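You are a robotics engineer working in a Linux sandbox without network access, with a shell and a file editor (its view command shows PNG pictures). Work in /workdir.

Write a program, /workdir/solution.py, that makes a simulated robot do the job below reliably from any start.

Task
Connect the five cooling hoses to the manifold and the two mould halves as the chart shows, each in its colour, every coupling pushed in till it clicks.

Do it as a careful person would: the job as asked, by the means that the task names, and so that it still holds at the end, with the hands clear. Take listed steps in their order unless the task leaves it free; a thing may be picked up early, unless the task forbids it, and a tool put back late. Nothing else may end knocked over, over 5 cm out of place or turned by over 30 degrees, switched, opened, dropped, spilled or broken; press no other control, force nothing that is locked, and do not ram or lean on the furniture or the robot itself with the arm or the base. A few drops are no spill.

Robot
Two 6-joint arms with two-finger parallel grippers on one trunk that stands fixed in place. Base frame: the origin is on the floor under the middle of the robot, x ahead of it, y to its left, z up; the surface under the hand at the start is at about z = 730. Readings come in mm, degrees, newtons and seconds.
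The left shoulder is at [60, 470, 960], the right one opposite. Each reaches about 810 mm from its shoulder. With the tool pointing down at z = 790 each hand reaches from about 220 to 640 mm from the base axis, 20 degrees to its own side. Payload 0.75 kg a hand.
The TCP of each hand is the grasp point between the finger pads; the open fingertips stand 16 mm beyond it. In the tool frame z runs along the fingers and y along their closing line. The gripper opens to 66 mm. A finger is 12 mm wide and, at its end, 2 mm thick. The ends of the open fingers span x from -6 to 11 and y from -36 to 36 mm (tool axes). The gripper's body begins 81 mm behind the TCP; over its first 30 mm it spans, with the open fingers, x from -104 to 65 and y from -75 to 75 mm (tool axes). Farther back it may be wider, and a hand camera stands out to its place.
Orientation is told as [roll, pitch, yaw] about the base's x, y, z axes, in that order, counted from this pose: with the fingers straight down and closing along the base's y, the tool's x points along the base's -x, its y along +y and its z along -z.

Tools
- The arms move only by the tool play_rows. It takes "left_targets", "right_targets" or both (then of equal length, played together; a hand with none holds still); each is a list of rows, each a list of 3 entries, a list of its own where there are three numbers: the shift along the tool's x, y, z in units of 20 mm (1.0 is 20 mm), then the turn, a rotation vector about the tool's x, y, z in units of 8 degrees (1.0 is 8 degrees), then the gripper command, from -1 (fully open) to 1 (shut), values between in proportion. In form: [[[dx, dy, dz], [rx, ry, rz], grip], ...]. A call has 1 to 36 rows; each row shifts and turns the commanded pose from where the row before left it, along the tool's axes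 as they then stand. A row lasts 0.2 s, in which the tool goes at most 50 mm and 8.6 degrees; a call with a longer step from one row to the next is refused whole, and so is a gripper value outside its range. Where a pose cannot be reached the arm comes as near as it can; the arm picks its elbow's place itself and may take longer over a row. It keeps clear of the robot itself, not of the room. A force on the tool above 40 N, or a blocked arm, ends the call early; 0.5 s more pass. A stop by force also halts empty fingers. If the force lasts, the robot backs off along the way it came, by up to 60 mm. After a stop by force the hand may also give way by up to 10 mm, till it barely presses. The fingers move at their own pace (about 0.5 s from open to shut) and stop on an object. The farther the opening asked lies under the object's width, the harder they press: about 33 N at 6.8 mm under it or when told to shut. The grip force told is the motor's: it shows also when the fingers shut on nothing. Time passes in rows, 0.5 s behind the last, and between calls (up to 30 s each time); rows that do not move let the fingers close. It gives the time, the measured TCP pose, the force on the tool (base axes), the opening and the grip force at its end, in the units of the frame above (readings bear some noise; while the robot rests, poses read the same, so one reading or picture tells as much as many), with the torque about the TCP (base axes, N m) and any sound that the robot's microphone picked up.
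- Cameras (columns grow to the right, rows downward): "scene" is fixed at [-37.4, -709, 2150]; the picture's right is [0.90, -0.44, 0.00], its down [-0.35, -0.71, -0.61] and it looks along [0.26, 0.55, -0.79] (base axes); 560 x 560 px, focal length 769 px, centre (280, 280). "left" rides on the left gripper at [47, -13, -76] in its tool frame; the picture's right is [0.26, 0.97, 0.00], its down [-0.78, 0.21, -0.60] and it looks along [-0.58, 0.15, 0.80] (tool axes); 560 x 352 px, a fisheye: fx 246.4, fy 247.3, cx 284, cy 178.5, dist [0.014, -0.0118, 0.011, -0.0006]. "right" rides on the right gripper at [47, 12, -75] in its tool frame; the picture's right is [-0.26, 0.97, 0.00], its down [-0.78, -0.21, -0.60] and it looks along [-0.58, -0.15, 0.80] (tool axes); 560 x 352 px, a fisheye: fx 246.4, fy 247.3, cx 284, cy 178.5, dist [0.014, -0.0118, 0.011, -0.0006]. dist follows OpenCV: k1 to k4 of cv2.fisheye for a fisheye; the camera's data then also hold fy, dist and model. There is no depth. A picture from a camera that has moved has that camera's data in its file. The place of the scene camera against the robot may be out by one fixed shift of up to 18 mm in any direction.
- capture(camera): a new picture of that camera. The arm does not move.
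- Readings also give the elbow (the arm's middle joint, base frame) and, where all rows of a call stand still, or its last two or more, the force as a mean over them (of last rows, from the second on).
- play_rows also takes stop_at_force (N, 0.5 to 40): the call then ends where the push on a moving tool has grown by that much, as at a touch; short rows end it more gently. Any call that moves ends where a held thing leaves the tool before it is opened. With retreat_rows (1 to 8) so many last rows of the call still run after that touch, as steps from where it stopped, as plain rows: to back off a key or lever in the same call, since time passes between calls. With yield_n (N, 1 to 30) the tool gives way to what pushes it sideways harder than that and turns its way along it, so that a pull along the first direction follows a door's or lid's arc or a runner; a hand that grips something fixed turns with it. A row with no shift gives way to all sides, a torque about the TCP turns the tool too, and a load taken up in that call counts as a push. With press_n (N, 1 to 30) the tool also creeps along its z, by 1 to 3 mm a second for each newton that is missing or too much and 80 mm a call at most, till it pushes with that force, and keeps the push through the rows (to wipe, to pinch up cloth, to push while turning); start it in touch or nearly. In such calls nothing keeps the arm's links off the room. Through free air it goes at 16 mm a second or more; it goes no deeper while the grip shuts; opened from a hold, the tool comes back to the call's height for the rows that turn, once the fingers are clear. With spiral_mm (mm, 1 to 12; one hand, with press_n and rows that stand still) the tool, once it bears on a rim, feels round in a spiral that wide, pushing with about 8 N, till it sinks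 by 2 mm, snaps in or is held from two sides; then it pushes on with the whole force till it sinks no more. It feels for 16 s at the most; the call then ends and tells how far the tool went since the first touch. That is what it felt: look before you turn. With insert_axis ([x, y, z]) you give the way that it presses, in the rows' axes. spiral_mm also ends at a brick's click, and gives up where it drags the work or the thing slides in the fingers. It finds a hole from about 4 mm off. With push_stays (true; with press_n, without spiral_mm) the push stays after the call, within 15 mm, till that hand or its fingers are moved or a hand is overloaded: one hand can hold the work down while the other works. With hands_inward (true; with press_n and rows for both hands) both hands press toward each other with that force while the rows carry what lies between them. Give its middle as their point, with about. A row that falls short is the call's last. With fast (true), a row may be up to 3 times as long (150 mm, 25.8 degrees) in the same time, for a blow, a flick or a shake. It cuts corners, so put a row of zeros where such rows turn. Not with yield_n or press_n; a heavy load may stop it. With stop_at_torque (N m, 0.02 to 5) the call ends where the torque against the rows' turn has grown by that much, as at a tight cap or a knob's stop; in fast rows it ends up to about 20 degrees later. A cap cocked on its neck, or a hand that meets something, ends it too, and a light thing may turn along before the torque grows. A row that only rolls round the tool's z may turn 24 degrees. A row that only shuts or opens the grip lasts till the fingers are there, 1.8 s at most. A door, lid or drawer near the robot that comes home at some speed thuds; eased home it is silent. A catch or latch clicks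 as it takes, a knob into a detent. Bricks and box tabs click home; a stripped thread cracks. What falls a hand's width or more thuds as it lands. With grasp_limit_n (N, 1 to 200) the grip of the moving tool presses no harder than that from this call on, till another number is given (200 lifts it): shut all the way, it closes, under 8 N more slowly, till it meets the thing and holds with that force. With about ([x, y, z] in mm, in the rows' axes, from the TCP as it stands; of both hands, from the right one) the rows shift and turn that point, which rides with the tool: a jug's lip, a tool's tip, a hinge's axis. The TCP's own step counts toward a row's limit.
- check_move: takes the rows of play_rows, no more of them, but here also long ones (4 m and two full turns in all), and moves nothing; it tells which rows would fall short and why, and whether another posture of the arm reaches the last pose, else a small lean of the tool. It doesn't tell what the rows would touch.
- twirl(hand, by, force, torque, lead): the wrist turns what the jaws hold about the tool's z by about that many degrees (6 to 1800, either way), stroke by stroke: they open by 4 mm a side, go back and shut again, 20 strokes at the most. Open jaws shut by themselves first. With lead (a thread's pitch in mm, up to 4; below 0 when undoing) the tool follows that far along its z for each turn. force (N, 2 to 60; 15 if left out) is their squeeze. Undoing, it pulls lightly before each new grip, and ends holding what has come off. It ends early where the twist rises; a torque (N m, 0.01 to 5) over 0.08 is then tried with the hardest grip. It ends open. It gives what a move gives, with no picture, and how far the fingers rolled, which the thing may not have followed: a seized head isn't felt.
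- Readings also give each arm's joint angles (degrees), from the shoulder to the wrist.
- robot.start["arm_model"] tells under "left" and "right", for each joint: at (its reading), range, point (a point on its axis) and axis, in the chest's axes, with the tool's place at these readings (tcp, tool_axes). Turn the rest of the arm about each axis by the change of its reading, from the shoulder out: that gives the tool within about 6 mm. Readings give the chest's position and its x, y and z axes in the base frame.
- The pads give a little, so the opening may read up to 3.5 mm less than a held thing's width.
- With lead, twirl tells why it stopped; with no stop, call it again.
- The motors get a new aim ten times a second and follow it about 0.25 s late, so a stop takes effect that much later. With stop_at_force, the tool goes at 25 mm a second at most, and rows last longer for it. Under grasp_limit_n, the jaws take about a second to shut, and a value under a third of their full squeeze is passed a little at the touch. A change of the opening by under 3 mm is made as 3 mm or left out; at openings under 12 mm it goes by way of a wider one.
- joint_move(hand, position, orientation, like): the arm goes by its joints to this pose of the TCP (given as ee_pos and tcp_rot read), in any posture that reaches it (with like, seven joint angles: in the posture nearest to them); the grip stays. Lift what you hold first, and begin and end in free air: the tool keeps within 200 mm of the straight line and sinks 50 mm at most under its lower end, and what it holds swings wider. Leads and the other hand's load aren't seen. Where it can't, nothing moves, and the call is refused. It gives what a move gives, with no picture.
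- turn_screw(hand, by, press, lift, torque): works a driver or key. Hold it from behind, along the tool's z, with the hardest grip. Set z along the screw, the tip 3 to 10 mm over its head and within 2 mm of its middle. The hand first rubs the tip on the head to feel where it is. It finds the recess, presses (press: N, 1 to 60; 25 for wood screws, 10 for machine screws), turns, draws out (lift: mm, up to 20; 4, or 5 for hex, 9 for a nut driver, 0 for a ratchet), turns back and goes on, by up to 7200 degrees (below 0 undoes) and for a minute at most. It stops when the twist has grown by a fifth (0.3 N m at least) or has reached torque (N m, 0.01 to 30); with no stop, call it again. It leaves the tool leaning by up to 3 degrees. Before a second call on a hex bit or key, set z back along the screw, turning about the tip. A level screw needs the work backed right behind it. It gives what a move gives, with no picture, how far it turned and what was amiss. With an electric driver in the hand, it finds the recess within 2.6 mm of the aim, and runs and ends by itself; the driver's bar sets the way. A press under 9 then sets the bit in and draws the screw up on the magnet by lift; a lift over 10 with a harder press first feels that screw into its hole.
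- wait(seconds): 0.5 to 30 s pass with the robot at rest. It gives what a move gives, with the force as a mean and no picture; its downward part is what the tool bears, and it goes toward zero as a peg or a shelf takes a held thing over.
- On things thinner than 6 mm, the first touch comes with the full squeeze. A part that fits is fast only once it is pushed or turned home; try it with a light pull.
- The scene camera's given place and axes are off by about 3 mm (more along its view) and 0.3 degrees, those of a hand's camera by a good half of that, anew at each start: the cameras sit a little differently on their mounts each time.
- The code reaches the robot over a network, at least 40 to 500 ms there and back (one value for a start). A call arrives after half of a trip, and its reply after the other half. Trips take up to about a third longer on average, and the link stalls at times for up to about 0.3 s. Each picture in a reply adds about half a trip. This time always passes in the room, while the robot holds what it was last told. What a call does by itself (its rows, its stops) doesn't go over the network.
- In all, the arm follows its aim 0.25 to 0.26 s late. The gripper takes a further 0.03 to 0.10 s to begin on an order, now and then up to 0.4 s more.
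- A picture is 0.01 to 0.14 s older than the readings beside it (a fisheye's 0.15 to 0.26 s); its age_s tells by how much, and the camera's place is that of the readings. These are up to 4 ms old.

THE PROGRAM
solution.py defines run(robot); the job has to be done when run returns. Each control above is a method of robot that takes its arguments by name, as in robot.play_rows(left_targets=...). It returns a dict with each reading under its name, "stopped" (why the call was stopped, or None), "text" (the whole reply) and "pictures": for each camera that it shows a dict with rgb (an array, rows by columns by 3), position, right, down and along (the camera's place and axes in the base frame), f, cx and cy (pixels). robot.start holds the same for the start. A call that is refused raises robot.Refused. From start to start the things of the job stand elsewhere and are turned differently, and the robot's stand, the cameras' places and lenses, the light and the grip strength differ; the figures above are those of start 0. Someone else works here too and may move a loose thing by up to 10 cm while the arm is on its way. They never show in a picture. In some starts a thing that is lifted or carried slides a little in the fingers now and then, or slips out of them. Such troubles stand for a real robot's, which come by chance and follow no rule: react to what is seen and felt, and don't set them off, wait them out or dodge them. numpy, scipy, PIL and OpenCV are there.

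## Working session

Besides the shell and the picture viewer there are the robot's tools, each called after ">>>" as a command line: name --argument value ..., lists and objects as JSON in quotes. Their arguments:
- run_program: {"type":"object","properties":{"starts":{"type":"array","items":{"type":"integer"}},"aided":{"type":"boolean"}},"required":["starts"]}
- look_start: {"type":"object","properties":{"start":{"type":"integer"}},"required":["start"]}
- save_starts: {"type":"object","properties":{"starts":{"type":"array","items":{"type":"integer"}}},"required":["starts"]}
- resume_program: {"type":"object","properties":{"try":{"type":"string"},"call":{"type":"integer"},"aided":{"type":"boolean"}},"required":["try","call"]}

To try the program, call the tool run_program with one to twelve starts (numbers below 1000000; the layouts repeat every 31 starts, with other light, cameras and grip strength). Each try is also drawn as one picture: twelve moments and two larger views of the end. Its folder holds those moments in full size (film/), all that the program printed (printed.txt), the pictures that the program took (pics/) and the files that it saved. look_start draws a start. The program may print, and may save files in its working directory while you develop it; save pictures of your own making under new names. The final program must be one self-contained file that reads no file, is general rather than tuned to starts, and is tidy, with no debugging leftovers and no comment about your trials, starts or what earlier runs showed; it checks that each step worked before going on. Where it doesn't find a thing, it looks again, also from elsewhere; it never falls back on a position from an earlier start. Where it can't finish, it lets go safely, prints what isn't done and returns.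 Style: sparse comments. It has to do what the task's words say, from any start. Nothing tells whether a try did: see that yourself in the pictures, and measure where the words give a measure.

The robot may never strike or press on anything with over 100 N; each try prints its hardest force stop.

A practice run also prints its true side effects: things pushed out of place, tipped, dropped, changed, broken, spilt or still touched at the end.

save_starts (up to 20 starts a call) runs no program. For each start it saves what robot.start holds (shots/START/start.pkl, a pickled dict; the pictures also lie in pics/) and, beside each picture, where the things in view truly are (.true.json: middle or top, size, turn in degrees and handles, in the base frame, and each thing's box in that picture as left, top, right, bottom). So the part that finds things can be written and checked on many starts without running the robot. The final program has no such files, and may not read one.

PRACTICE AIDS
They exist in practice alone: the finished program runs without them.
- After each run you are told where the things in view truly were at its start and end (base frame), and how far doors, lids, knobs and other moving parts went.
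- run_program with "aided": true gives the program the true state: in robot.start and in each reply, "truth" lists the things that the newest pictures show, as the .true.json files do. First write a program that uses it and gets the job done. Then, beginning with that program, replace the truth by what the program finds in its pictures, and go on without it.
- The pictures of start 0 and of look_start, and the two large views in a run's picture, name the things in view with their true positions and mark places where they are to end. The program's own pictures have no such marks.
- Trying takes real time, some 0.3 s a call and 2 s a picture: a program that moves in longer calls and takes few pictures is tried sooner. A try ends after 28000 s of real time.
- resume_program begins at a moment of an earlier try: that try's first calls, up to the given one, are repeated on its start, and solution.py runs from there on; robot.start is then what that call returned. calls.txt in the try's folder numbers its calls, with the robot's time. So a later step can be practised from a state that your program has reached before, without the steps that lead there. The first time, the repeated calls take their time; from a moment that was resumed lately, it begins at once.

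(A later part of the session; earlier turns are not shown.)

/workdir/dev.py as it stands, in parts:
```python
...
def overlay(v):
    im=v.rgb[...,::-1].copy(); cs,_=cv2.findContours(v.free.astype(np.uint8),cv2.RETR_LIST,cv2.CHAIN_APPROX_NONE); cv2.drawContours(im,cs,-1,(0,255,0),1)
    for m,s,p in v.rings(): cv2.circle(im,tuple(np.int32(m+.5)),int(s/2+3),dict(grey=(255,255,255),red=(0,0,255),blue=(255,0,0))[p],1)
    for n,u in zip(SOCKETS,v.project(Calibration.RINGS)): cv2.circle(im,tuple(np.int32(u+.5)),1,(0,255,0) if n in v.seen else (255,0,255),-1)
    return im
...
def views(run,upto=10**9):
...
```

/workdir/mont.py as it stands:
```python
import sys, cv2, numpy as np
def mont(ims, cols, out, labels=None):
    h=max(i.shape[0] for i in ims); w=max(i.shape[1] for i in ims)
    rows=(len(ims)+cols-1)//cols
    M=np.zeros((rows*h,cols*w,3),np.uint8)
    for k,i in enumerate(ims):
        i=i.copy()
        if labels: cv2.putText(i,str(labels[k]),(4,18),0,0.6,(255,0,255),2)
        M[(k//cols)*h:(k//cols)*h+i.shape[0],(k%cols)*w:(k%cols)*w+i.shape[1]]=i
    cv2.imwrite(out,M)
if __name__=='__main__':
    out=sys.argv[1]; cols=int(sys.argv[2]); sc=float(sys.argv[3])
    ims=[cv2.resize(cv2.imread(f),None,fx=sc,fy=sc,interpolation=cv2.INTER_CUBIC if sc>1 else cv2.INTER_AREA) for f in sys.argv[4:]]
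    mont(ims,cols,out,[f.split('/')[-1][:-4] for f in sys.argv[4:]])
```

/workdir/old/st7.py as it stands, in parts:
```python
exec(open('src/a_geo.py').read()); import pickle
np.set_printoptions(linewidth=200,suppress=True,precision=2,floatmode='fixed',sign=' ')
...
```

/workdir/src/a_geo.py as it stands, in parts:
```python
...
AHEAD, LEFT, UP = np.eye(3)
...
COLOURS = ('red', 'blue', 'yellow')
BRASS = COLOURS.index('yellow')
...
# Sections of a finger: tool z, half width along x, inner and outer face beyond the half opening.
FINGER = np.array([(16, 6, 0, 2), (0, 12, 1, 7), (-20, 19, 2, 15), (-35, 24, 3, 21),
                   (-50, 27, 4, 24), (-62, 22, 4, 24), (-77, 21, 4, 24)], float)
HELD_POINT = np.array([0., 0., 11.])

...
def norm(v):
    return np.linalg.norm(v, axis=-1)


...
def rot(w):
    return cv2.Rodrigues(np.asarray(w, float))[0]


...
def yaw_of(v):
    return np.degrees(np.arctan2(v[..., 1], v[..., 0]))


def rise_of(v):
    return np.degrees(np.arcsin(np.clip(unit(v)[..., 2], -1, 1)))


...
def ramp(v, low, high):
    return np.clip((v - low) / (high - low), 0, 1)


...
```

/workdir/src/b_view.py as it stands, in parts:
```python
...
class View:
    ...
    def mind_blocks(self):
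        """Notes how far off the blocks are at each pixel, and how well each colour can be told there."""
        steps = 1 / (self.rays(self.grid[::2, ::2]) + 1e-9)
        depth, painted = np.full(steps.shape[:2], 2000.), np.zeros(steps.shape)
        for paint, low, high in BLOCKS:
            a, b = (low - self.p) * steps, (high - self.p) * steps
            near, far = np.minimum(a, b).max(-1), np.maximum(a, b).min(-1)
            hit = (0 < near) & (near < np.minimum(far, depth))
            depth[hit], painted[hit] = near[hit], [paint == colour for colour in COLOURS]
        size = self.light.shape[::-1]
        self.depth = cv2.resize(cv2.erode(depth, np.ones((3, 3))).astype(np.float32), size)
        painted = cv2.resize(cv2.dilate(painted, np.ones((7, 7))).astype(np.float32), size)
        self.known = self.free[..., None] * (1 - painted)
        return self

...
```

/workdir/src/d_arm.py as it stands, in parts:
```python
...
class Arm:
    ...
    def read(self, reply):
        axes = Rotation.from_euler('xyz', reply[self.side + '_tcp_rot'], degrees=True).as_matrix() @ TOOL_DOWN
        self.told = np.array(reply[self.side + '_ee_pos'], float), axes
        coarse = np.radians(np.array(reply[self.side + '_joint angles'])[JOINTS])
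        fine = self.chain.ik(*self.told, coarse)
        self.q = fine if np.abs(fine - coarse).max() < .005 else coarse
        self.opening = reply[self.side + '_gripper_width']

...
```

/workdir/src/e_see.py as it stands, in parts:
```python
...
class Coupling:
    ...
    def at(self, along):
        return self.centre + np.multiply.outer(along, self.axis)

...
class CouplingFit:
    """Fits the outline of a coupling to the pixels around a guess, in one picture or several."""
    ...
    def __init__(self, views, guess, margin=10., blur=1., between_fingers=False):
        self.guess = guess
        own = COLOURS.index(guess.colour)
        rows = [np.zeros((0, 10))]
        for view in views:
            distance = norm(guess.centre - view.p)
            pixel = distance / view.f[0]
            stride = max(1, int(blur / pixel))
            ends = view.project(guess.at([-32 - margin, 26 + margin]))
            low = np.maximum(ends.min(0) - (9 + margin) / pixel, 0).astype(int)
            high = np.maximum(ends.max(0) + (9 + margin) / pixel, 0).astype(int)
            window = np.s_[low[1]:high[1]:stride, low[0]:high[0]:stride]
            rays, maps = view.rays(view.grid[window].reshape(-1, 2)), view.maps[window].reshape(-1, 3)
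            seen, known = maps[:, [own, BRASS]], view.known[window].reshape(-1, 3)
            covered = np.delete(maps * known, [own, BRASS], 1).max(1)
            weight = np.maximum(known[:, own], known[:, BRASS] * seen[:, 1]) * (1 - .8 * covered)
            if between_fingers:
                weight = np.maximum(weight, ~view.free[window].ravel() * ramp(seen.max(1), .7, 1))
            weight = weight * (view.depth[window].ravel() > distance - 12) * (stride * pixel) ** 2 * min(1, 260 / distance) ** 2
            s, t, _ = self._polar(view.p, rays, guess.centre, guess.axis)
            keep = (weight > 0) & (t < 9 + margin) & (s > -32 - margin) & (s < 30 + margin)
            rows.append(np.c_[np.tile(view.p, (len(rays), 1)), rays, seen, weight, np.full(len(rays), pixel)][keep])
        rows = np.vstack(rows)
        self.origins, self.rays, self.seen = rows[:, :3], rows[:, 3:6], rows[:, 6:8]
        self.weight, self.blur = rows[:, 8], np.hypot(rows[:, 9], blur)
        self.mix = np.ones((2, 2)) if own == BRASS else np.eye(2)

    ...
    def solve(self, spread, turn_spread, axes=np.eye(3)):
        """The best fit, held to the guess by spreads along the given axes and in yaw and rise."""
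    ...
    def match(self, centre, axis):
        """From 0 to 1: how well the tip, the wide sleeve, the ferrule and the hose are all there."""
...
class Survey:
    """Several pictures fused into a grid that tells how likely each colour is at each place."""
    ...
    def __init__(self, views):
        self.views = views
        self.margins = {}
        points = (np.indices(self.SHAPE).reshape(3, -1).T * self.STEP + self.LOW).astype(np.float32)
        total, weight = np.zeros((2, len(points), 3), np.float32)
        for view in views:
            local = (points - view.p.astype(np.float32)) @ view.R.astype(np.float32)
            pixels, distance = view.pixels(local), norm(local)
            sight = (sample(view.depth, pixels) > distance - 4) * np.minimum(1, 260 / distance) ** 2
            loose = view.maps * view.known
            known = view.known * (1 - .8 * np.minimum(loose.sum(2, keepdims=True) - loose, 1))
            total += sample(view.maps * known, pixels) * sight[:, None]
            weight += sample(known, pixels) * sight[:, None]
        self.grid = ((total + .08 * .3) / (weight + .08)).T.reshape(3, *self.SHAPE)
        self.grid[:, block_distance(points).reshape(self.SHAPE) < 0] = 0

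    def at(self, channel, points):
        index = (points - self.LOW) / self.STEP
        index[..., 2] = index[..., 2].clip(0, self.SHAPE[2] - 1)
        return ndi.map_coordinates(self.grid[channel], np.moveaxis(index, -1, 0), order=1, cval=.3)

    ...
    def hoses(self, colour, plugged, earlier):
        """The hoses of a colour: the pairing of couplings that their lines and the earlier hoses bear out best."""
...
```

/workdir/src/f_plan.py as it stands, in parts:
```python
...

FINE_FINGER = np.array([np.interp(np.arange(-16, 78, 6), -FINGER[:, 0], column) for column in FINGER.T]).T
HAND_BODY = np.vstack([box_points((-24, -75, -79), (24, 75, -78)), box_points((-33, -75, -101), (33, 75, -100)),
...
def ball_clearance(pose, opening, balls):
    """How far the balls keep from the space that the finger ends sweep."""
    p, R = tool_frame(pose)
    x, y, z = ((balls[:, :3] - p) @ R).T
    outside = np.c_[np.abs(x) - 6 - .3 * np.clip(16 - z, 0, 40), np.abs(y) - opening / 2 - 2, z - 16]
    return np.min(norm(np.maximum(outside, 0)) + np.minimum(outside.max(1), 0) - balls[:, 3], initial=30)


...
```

View /workdir/v/a.png

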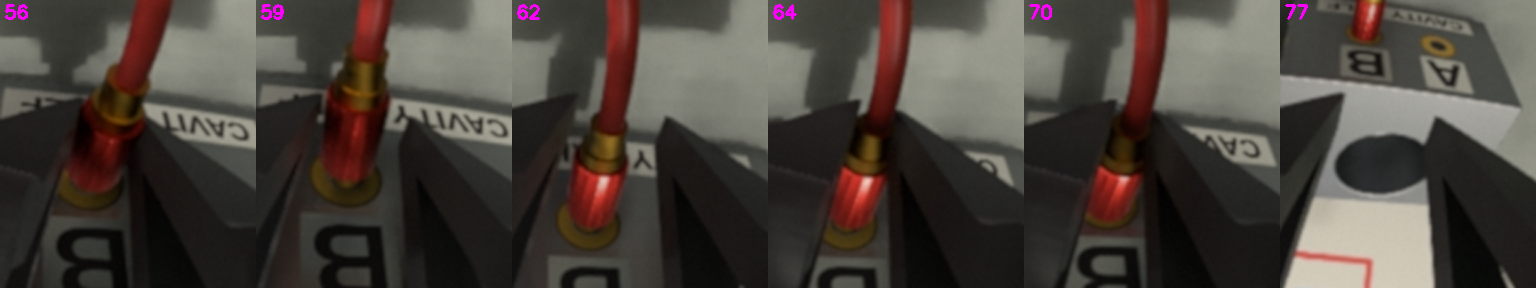

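```bash
cd /workdir && python3 - <<'E'
s=open('src/a_geo.py').read()
s=s.replace("[(16, 6, 0, 2), (0, 12, 1, 7)","[(20, 6, 0, 2), (0, 13, 1, 7)").replace("HELD_POINT = np.array([0., 0., 11.])","FINGER_TIP = FINGER[0, 0]\nHELD_POINT = np.array([0., 0., 14.])")
open('src/a_geo.py','w').write(s)
s=open('src/f_plan.py').read()
s=s.replace("np.arange(-16, 78, 6)","np.arange(-FINGER_TIP, 78, 6)").replace("np.clip(16 - z, 0, 40)","np.clip(FINGER_TIP - z, 0, 40)").replace("z - 16]","z - FINGER_TIP]")
open('src/f_plan.py','w').write(s)
s=open('src/b_view.py').read()
s=s.replace("        self.known = self.free[..., None] * (1 - painted)\n","        self.plain = 1 - painted\n")
open('src/b_view.py','w').write(s)
s=open('src/e_see.py').read()
a=s.index("            seen, known = maps"); b=s.index("            weight = weight * (view.depth")
s=s[:a]+'''            seen, plain, free = maps[:, [own, BRASS]], view.plain[window].reshape(-1, 3), view.free[window].ravel()
            if between_fingers:
                free = np.maximum(free, ramp(seen.max(1), .7, 1))
            covered = np.delete(maps * plain, [own, BRASS], 1).max(1)
            weight = free * np.maximum(plain[:, own], seen[:, 1]) * (1 - .9 * covered)
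'''+s[b:]
s=s.replace('''            loose = view.maps * view.known
            known = view.known * (1 - .8 * np.minimum(loose.sum(2, keepdims=True) - loose, 1))
''','''            loose = view.maps * view.plain
            known = view.free[..., None] * view.plain * (1 - .8 * np.minimum(loose.sum(2, keepdims=True) - loose, 1))
''')
open('src/e_see.py','w').write(s)
E
cat >> dev.py <<'E'
def topview(sv,hoses=(),k=3):
    g=np.moveaxis(np.maximum(sv.grid[...,0],.0),0,-1)
    im=np.clip(g@np.array([[0,0,255],[255,60,0],[0,255,255]],np.float32),0,255).astype(np.uint8)
    im=cv2.resize(im[::-1,::-1],None,fx=k,fy=k)
    px=lambda p: np.int32((np.array(sv.SHAPE[:2])-.5-(p[...,:2]-sv.LOW[:2])/3)*k)[...,::-1]
    for h in hoses:
        col=dict(red=(180,180,255),blue=(255,220,150),yellow=(255,255,255))[h.colour]
        cv2.polylines(im,[px(h.line)],False,col,1)
        for a in h.ends: cv2.arrowedLine(im,tuple(px(a.at(-24))),tuple(px(a.at(24))),(255,0,255),1)
    return im
def pr(*a): print(*a)
E
cat > t2.py <<'E'
exec(open('dev.py').read())
cal,V=views('013_start1')
S=[v.mind_blocks() for v in V if v.tag=='survey3']
sv=Survey(S); H=[]
for c in COLOURS:
    H+=sv.hoses(c,set('AB3'),[])
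    for b,p,f,m2 in sv.tried:
        F=CouplingFit(S,f,blur=1.5); F.match(f.centre,f.axis)
        print(c,'%.2f'%b,f.centre,'%.0f %.0f'%(yaw_of(f.axis),rise_of(f.axis)),'m %.2f %.2f'%(f.match,m2),np.int32(np.array(F.shares)*100))
for h in H[:1]: print(h.line[::4])
im=np.vstack([np.hstack([overlay(S[i])[:260] for i in (0,2)]),np.hstack([overlay(S[i])[:260] for i in (4,6)])])
mont([im,topview(sv,H)],1,'v/a.png')
for r in ('013_start1','013_start7'):
  cal,V=views(r)
  for v in V:
    p,R=v.tool
    if v.tag and v.tag.startswith('plug') and p[0]>-80:
        t=min([t for t in v.truth if t['name'].endswith('coupling')],key=lambda t:norm(np.array(t['centre'])-cal.x[:3]-p))
        c=(np.array(t['centre'])-cal.x[:3])@rot(UP*cal.x[3]); col=t['name'].split()[0]
        ax=np.array([-np.cos(.34),0,np.sin(.34)]); g=Coupling(col,p+R@(np.array([0,0,13.7])+4*ax),R@ax)
        F=CouplingFit([v.mind_blocks()],g,blur=.6,between_fingers=True)
        o=[]
        for sp,tp in (([2,1.5,.25],[1,.3]),([2,1.5,1],[2,2])):
            f=F.solve(sp,tp,R); a=f.axis@R; o+=[(f.centre-p)@R,np.degrees(np.arcsin(a[1:])),'%.2f'%f.match]
        print(v.call,(c-p)@R,*o)
E
python3 t2.py
```

```text
red 0.81 [-111.7 -503.8    8.1] -91 1 m 1.06 0.06 [136 114 158 119 104]
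red 0.54 [-105.1  -38.9   10. ] 88 3 m 0.58 0.04 [ 71 117  73 123 103]
red 0.41 [ -48.7 -247.     6.6] -83 -1 m 0.07 0.05 [130  40 153  14 104]
red 0.28 [-20.3 -43.9  44. ] 1 4 m 0.90 0.40 [115 118 146 121 101]
red 0.24 [ -49.3 -245.7    7.1] -83 2 m 0.07 0.05 [124  40 155  16 104]
red 0.22 [ -37.5 -244.3   18.8] 157 -25 m 0.25 0.07 [108  50 114  80 104]
red 0.19 [ -76.6 -237.8   33.2] 113 22 m 0.05 0.04 [ 60  58 112   7 104]
red 0.16 [-105.1  -38.9   10. ] 89 2 m 0.59 0.05 [ 71 117  74 121 103]
blue 0.66 [-153.9 -583.5    9.4] -87 1 m 1.06 0.05 [118 109 134 112 104]
blue 0.57 [-245.2 -340.3    8.3] -97 0 m 1.05 0.05 [121  99 121 112 104]
blue 0.23 [-179.  -117.6    8.7] 89 1 m 0.20 0.12 [ 39  84  99 111  51]
blue 0.22 [  57.6 -690.9   27.3] 65 5 m 0.09 0.04 [ 15 122  11 122 103]
blue 0.21 [  63.6 -690.    25.2] 35 -3 m 0.06 0.05 [ 23 117  10 123 101]
blue 0.20 [  33.2 -718.6   30.6] -74 -12 m 0.07 0.06 [ 36 122  11 122  45]
blue 0.19 [  56.7 -685.    28.1] -6 -7 m 0.14 0.08 [ 64 116  15 121  92]
blue 0.19 [  36.3 -721.7   30.6] -68 0 m 0.11 0.09 [ 36 122  11 123  45]
yellow 0.88 [ -32.1 -465.4    8.7] -86 2 m 1.07 0.53 [141 121 170 122 104]
yellow 0.77 [ -57.5 -170.     8.5] 94 1 m 1.06 0.49 [111 121 171 124 103]
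yellow 0.58 [ -57.4 -170.7    8.4] 95 1 m 0.94 0.41 [116 121 170 122 102]
yellow 0.50 [ -32.1 -465.3    8.7] -85 3 m 1.06 0.55 [140 121 169 122 104]
yellow 0.37 [ -57.6 -172.8    8.7] 95 1 m 0.94 0.36 [124 121 168 121  97]
yellow 0.34 [ -56.9 -176.1    8.1] 95 1 m 0.90 0.13 [131 116 163 119  87]
yellow 0.31 [ -51.8 -222.     6.2] 97 1 m 0.13 0.08 [143  30 155 112  33]
yellow 0.30 [ -32.4 -451.6    8.4] -83 5 m 0.73 0.08 [150  90 150 110  60]
[[ -37.   -44.    46. ]
 [ -75.7  -44.    36.3]
 [-113.8  -54.7   30.8]
 [-150.8  -68.7   25.2]
 [-180.1  -94.9   19.6]
 [-195.5 -130.9   14.1]
 [-192.9 -169.5   18.2]
 [-170.8 -201.4   23.8]
 [-138.  -223.1   29.4]
 [ -99.7 -232.7   34.9]
 [ -60.1 -233.5   40.5]]
43 [-1.8  1.3 13.9] [-3.8  1.5 15.1] [ 0.4 19.4] 1.06 [-4.4  1.7 16. ] [ 0.4 18.3] 1.06
45 [-1.6  1.8 13.6] [-4.2  1.5 15.1] [ 0.4 19.4] 1.06 [-4.8  1.7 15.8] [ 0.4 18.3] 1.06
88 [-1.8  2.3 13.7] [-3.3  1.2 15. ] [-0.1 19.5] 0.81 [-3.5  1.2 15.2] [-0.3 18.8] 0.82
90 [-1.3  1.9 14.1] [-3.5  1.4 15.1] [-0.1 19.4] 0.88 [-4.   1.5 15.7] [-0.3 18.4] 0.90
132 [-2.5  1.7 14.3] [-4.1  1.5 15.1] [ 0.  19.5] 1.06 [-4.4  1.7 15.8] [-0.  19.1] 1.06
134 [-2.1  1.3 14.1] [-4.1  1.2 15.1] [ 0.1 19.4] 1.06 [-4.5  1.3 15.7] [-0.  18.7] 1.06
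179 [-5.   1.8 15.4] [-6.1  1.1 15.1] [-0.1 19.4] 0.81 [-6.5  1.1 15.5] [-0.4 18.6] 0.81
181 [-4.8  1.4 14.6] [-6.2  1.1 15.1] [-0.1 19.5] 0.69 [-6.5  1.1 15.3] [-0.2 18.7] 0.69
192 [-4.3  2.1 15.9] [-5.6  1.4 15. ] [-0.2 19.5] 0.67 [-5.7  1.4 15. ] [-0.5 19.1] 0.67
194 [-4.7  1.1 15.5] [-6.2  1.1 15.1] [-0.2 19.5] 0.67 [-6.4  1.  15.4] [-0.5 19.1] 0.67
205 [-4.5  1.8 15.4] [-5.7  1.1 15. ] [-0.1 19.5] 0.72 [-5.8  1.1 15. ] [-0.3 19.1] 0.72
207 [-4.6  1.6 15.3] [-5.9  1.2 15.1] [-0.2 19.5] 0.70 [-6.1  1.1 15.4] [-0.5 19.2] 0.70
218 [-4.4  2.  15.6] [-5.3  1.  15. ] [ 0.  19.4] 0.79 [-5.5  1.  14.9] [-0.2 18.5] 0.80
220 [-5.1  1.6 15.7] [-5.2  1.2 15.1] [ 0.  19.4] 0.80 [-5.6  1.3 15.3] [-0.2 18.2] 0.82
231 [-4.2  1.5 15.1] [-4.9  1.1 15. ] [-0.1 19.4] 0.80 [-5.1  1.  15. ] [-0.4 18.4] 0.82
233 [-4.6  1.8 15.5] [-5.   1.  15.1] [-0.2 19.4] 0.79 [-5.5  1.  15.3] [-0.5 18.4] 0.79
40 [ 2.6  2.1 11.9] [-5.   0.4 15. ] [ 0.8 19.3] 1.04 [-5.1  0.4 14.5] [ 0.9 17.4] 1.02
42 [ 2.   1.6 12.7] [-5.3  0.3 14.9] [ 0.9 19.3] 1.04 [-5.4  0.4 14.5] [ 1.1 17.5] 1.03
84 [ 3.2  2.6 13.5] [-2.5  0.7 15.1] [-0.8 19.5] 0.89 [-2.7  0.5 15.3] [-1.4 19.1] 0.89
86 [ 3.5  3.  13.6] [-2.5  0.6 15.1] [-0.7 19.4] 1.02 [-2.8  0.5 15.3] [-1.3 18.5] 1.03
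88 [ 3.5  3.  12.8] [-2.6  0.6 15.1] [-0.6 19.4] 0.90 [-2.9  0.5 15.3] [-1.  18.7] 0.90
```

View /workdir/v/a.png

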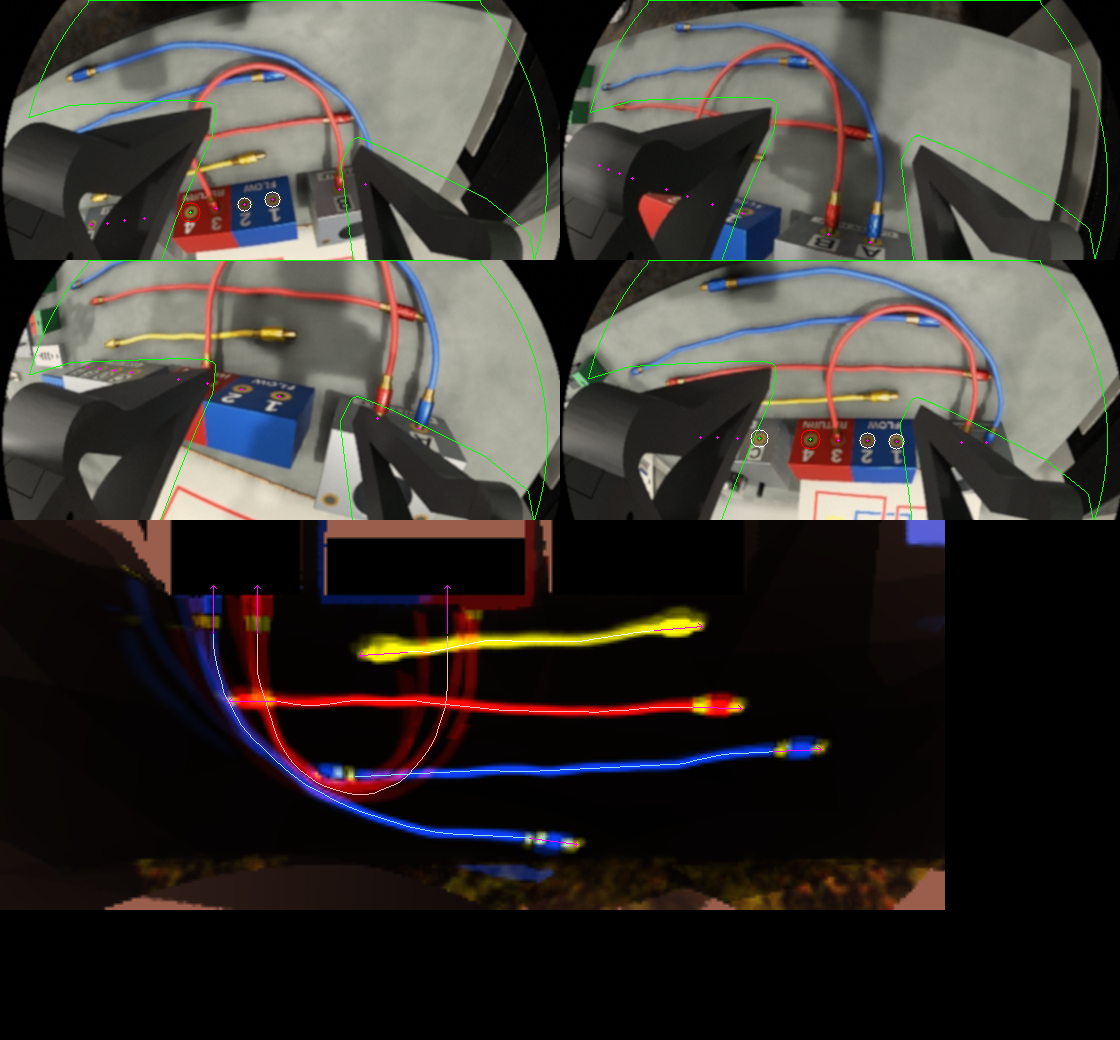

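```bash
cd /workdir && ls -la . src runs | head -100 && wc -l src/*.py && cat mk.sh res.py
```

```text
.:
total 152
drwxr-xr-x 10 agent agent  4096 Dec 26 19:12 .
drwxr-xr-x 22 root  root   4096 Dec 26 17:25 ..
drwxr-xr-x  2 agent agent  4096 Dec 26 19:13 __pycache__
-rw-r--r--  1 agent agent  3218 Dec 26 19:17 dev.py
-rw-r--r--  1 agent agent    97 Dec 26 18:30 mk.sh
-rw-r--r--  1 agent agent   561 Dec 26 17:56 mkres.py
-rw-r--r--  1 agent agent   734 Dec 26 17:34 mont.py
drwxr-xr-x  2 agent agent  4096 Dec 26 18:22 old
drwxr-xr-x  2 agent agent  4096 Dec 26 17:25 pics
-rw-r--r--  1 agent agent  1097 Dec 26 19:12 res.py
drwxr-xr-x 20 agent agent  4096 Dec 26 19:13 runs
-rw-r--r--  1 agent agent   463 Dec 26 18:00 sh.sh
drwxr-xr-x 42 agent agent  4096 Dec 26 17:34 shots
-rw-r--r--  1 agent agent 75455 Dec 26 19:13 solution.py
drwxr-xr-x  2 agent agent  4096 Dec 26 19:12 src
drwxr-xr-x  3 agent agent  4096 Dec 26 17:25 start0
-rw-r--r--  1 agent agent   693 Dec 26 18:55 t1.py
-rw-r--r--  1 agent agent  1334 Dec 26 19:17 t2.py
-rw-r--r--  1 agent agent  2519 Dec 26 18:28 t3.py
drwxr-xr-x  2 agent agent  4096 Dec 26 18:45 v

runs:
total 80
drwxr-xr-x 20 agent agent 4096 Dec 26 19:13 .
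drwxr-xr-x 10 agent agent 4096 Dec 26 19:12 ..
drwxr-xr-x  4 agent agent 4096 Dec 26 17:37 003_start1
drwxr-xr-x  4 agent agent 4096 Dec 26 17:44 004_start3
drwxr-xr-x  4 agent agent 4096 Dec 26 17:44 004_start4
drwxr-xr-x  4 agent agent 4096 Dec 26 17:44 004_start7
drwxr-xr-x  4 agent agent 4096 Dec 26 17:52 005_start1
drwxr-xr-x  4 agent agent 4096 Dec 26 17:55 006_start1
drwxr-xr-x  4 agent agent 4096 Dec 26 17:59 007_start1
drwxr-xr-x  4 agent agent 4096 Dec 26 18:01 008_start1
drwxr-xr-x  4 agent agent 4096 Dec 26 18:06 009_start4
drwxr-xr-x  4 agent agent 4096 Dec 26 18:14 010_start1
drwxr-xr-x  4 agent agent 4096 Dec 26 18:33 011_start0
drwxr-xr-x  4 agent agent 4096 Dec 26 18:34 011_start22
drwxr-xr-x  4 agent agent 4096 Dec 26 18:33 011_start7
drwxr-xr-x  4 agent agent 4096 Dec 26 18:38 012_start22
drwxr-xr-x  4 agent agent 4096 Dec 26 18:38 012_start7
drwxr-xr-x  4 agent agent 4096 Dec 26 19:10 013_start1
drwxr-xr-x  4 agent agent 4096 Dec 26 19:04 013_start7
drwxr-xr-x  4 agent agent 4096 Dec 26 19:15 014_start1

src:
total 96
drwxr-xr-x  2 agent agent  4096 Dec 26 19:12 .
drwxr-xr-x 10 agent agent  4096 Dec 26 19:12 ..
-rw-r--r--  1 agent agent  7554 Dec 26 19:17 a_geo.py
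-rw-r--r--  1 agent agent  5975 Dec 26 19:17 b_view.py
-rw-r--r--  1 agent agent  6006 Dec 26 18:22 c_cal.py
-rw-r--r--  1 agent agent  6179 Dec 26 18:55 d_arm.py
-rw-r--r--  1 agent agent 14075 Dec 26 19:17 e_see.py
-rw-r--r--  1 agent agent  7703 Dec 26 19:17 f_plan.py
-rw-r--r--  1 agent agent  6682 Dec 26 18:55 g_act.py
-rw-r--r--  1 agent agent  3456 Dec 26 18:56 h_job.py
-rw-r--r--  1 agent agent  2323 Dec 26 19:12 y_log.py
-rw-r--r--  1 agent agent  2065 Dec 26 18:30 z_e1.py
-rw-r--r--  1 agent agent  1279 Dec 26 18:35 z_e2.py
-rw-r--r--  1 agent agent   773 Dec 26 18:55 z_t1.py
-rw-r--r--  1 agent agent  1205 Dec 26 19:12 z_t2.py
  187 src/a_geo.py
  119 src/b_view.py
  127 src/c_cal.py
  144 src/d_arm.py
  261 src/e_see.py
  162 src/f_plan.py
  130 src/g_act.py
   68 src/h_job.py
   39 src/y_log.py
   34 src/z_e1.py
   23 src/z_e2.py
   15 src/z_t1.py
   25 src/z_t2.py
 1334 total
cd /workdir; cat src/[a-w]_*.py src/y_log.py $1 > solution.py; python3 -m py_compile solution.py
# usage: res.py run call experiment.py  -> solution.py that restores the rig's state at that call
exec(open('dev.py').read())
import base64,os,zlib
run,call,exp=sys.argv[1],int(sys.argv[2]),sys.argv[3]
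L=load(run); st=L[0][2]
base=L[0][3].get('base',0); i=call-base
m=L[i][3]
if 'cal' in m: c=m['cal']
else:
    cal,V=views(run,i+1); c={k:getattr(cal,k) for k in ('x','P','found','seen_at','sightings')}
    for h in SIDES: m['arms'][h].update(camera=[v for v in V if v.side==h][-1].mount[0],grip=-1. if L[i][2][h+'_gripper_width']>60 else 1. if L[i][2][h+'_finger_force']>20 else 1-L[i][2][h+'_gripper_width']/33)
last=[e[2] for e in L[:i+1] if e[0]!='capture'][-1]
start={**{k:v for k,v in last.items() if k not in('pictures','truth')},'arm_model':st['arm_model'],'chest position':st['chest position']}
S=dict(start=start,cal=c,arms=m['arms'],base=call,job=m.get('job'))
open('/tmp/exp.py','w').write('RESUME = pickle.loads(__import__("zlib").decompress(__import__("base64").b64decode(%r)))\n'%base64.b64encode(zlib.compress(pickle.dumps(S)))+open(exp).read())
os.system('sh mk.sh /tmp/exp.py')
```

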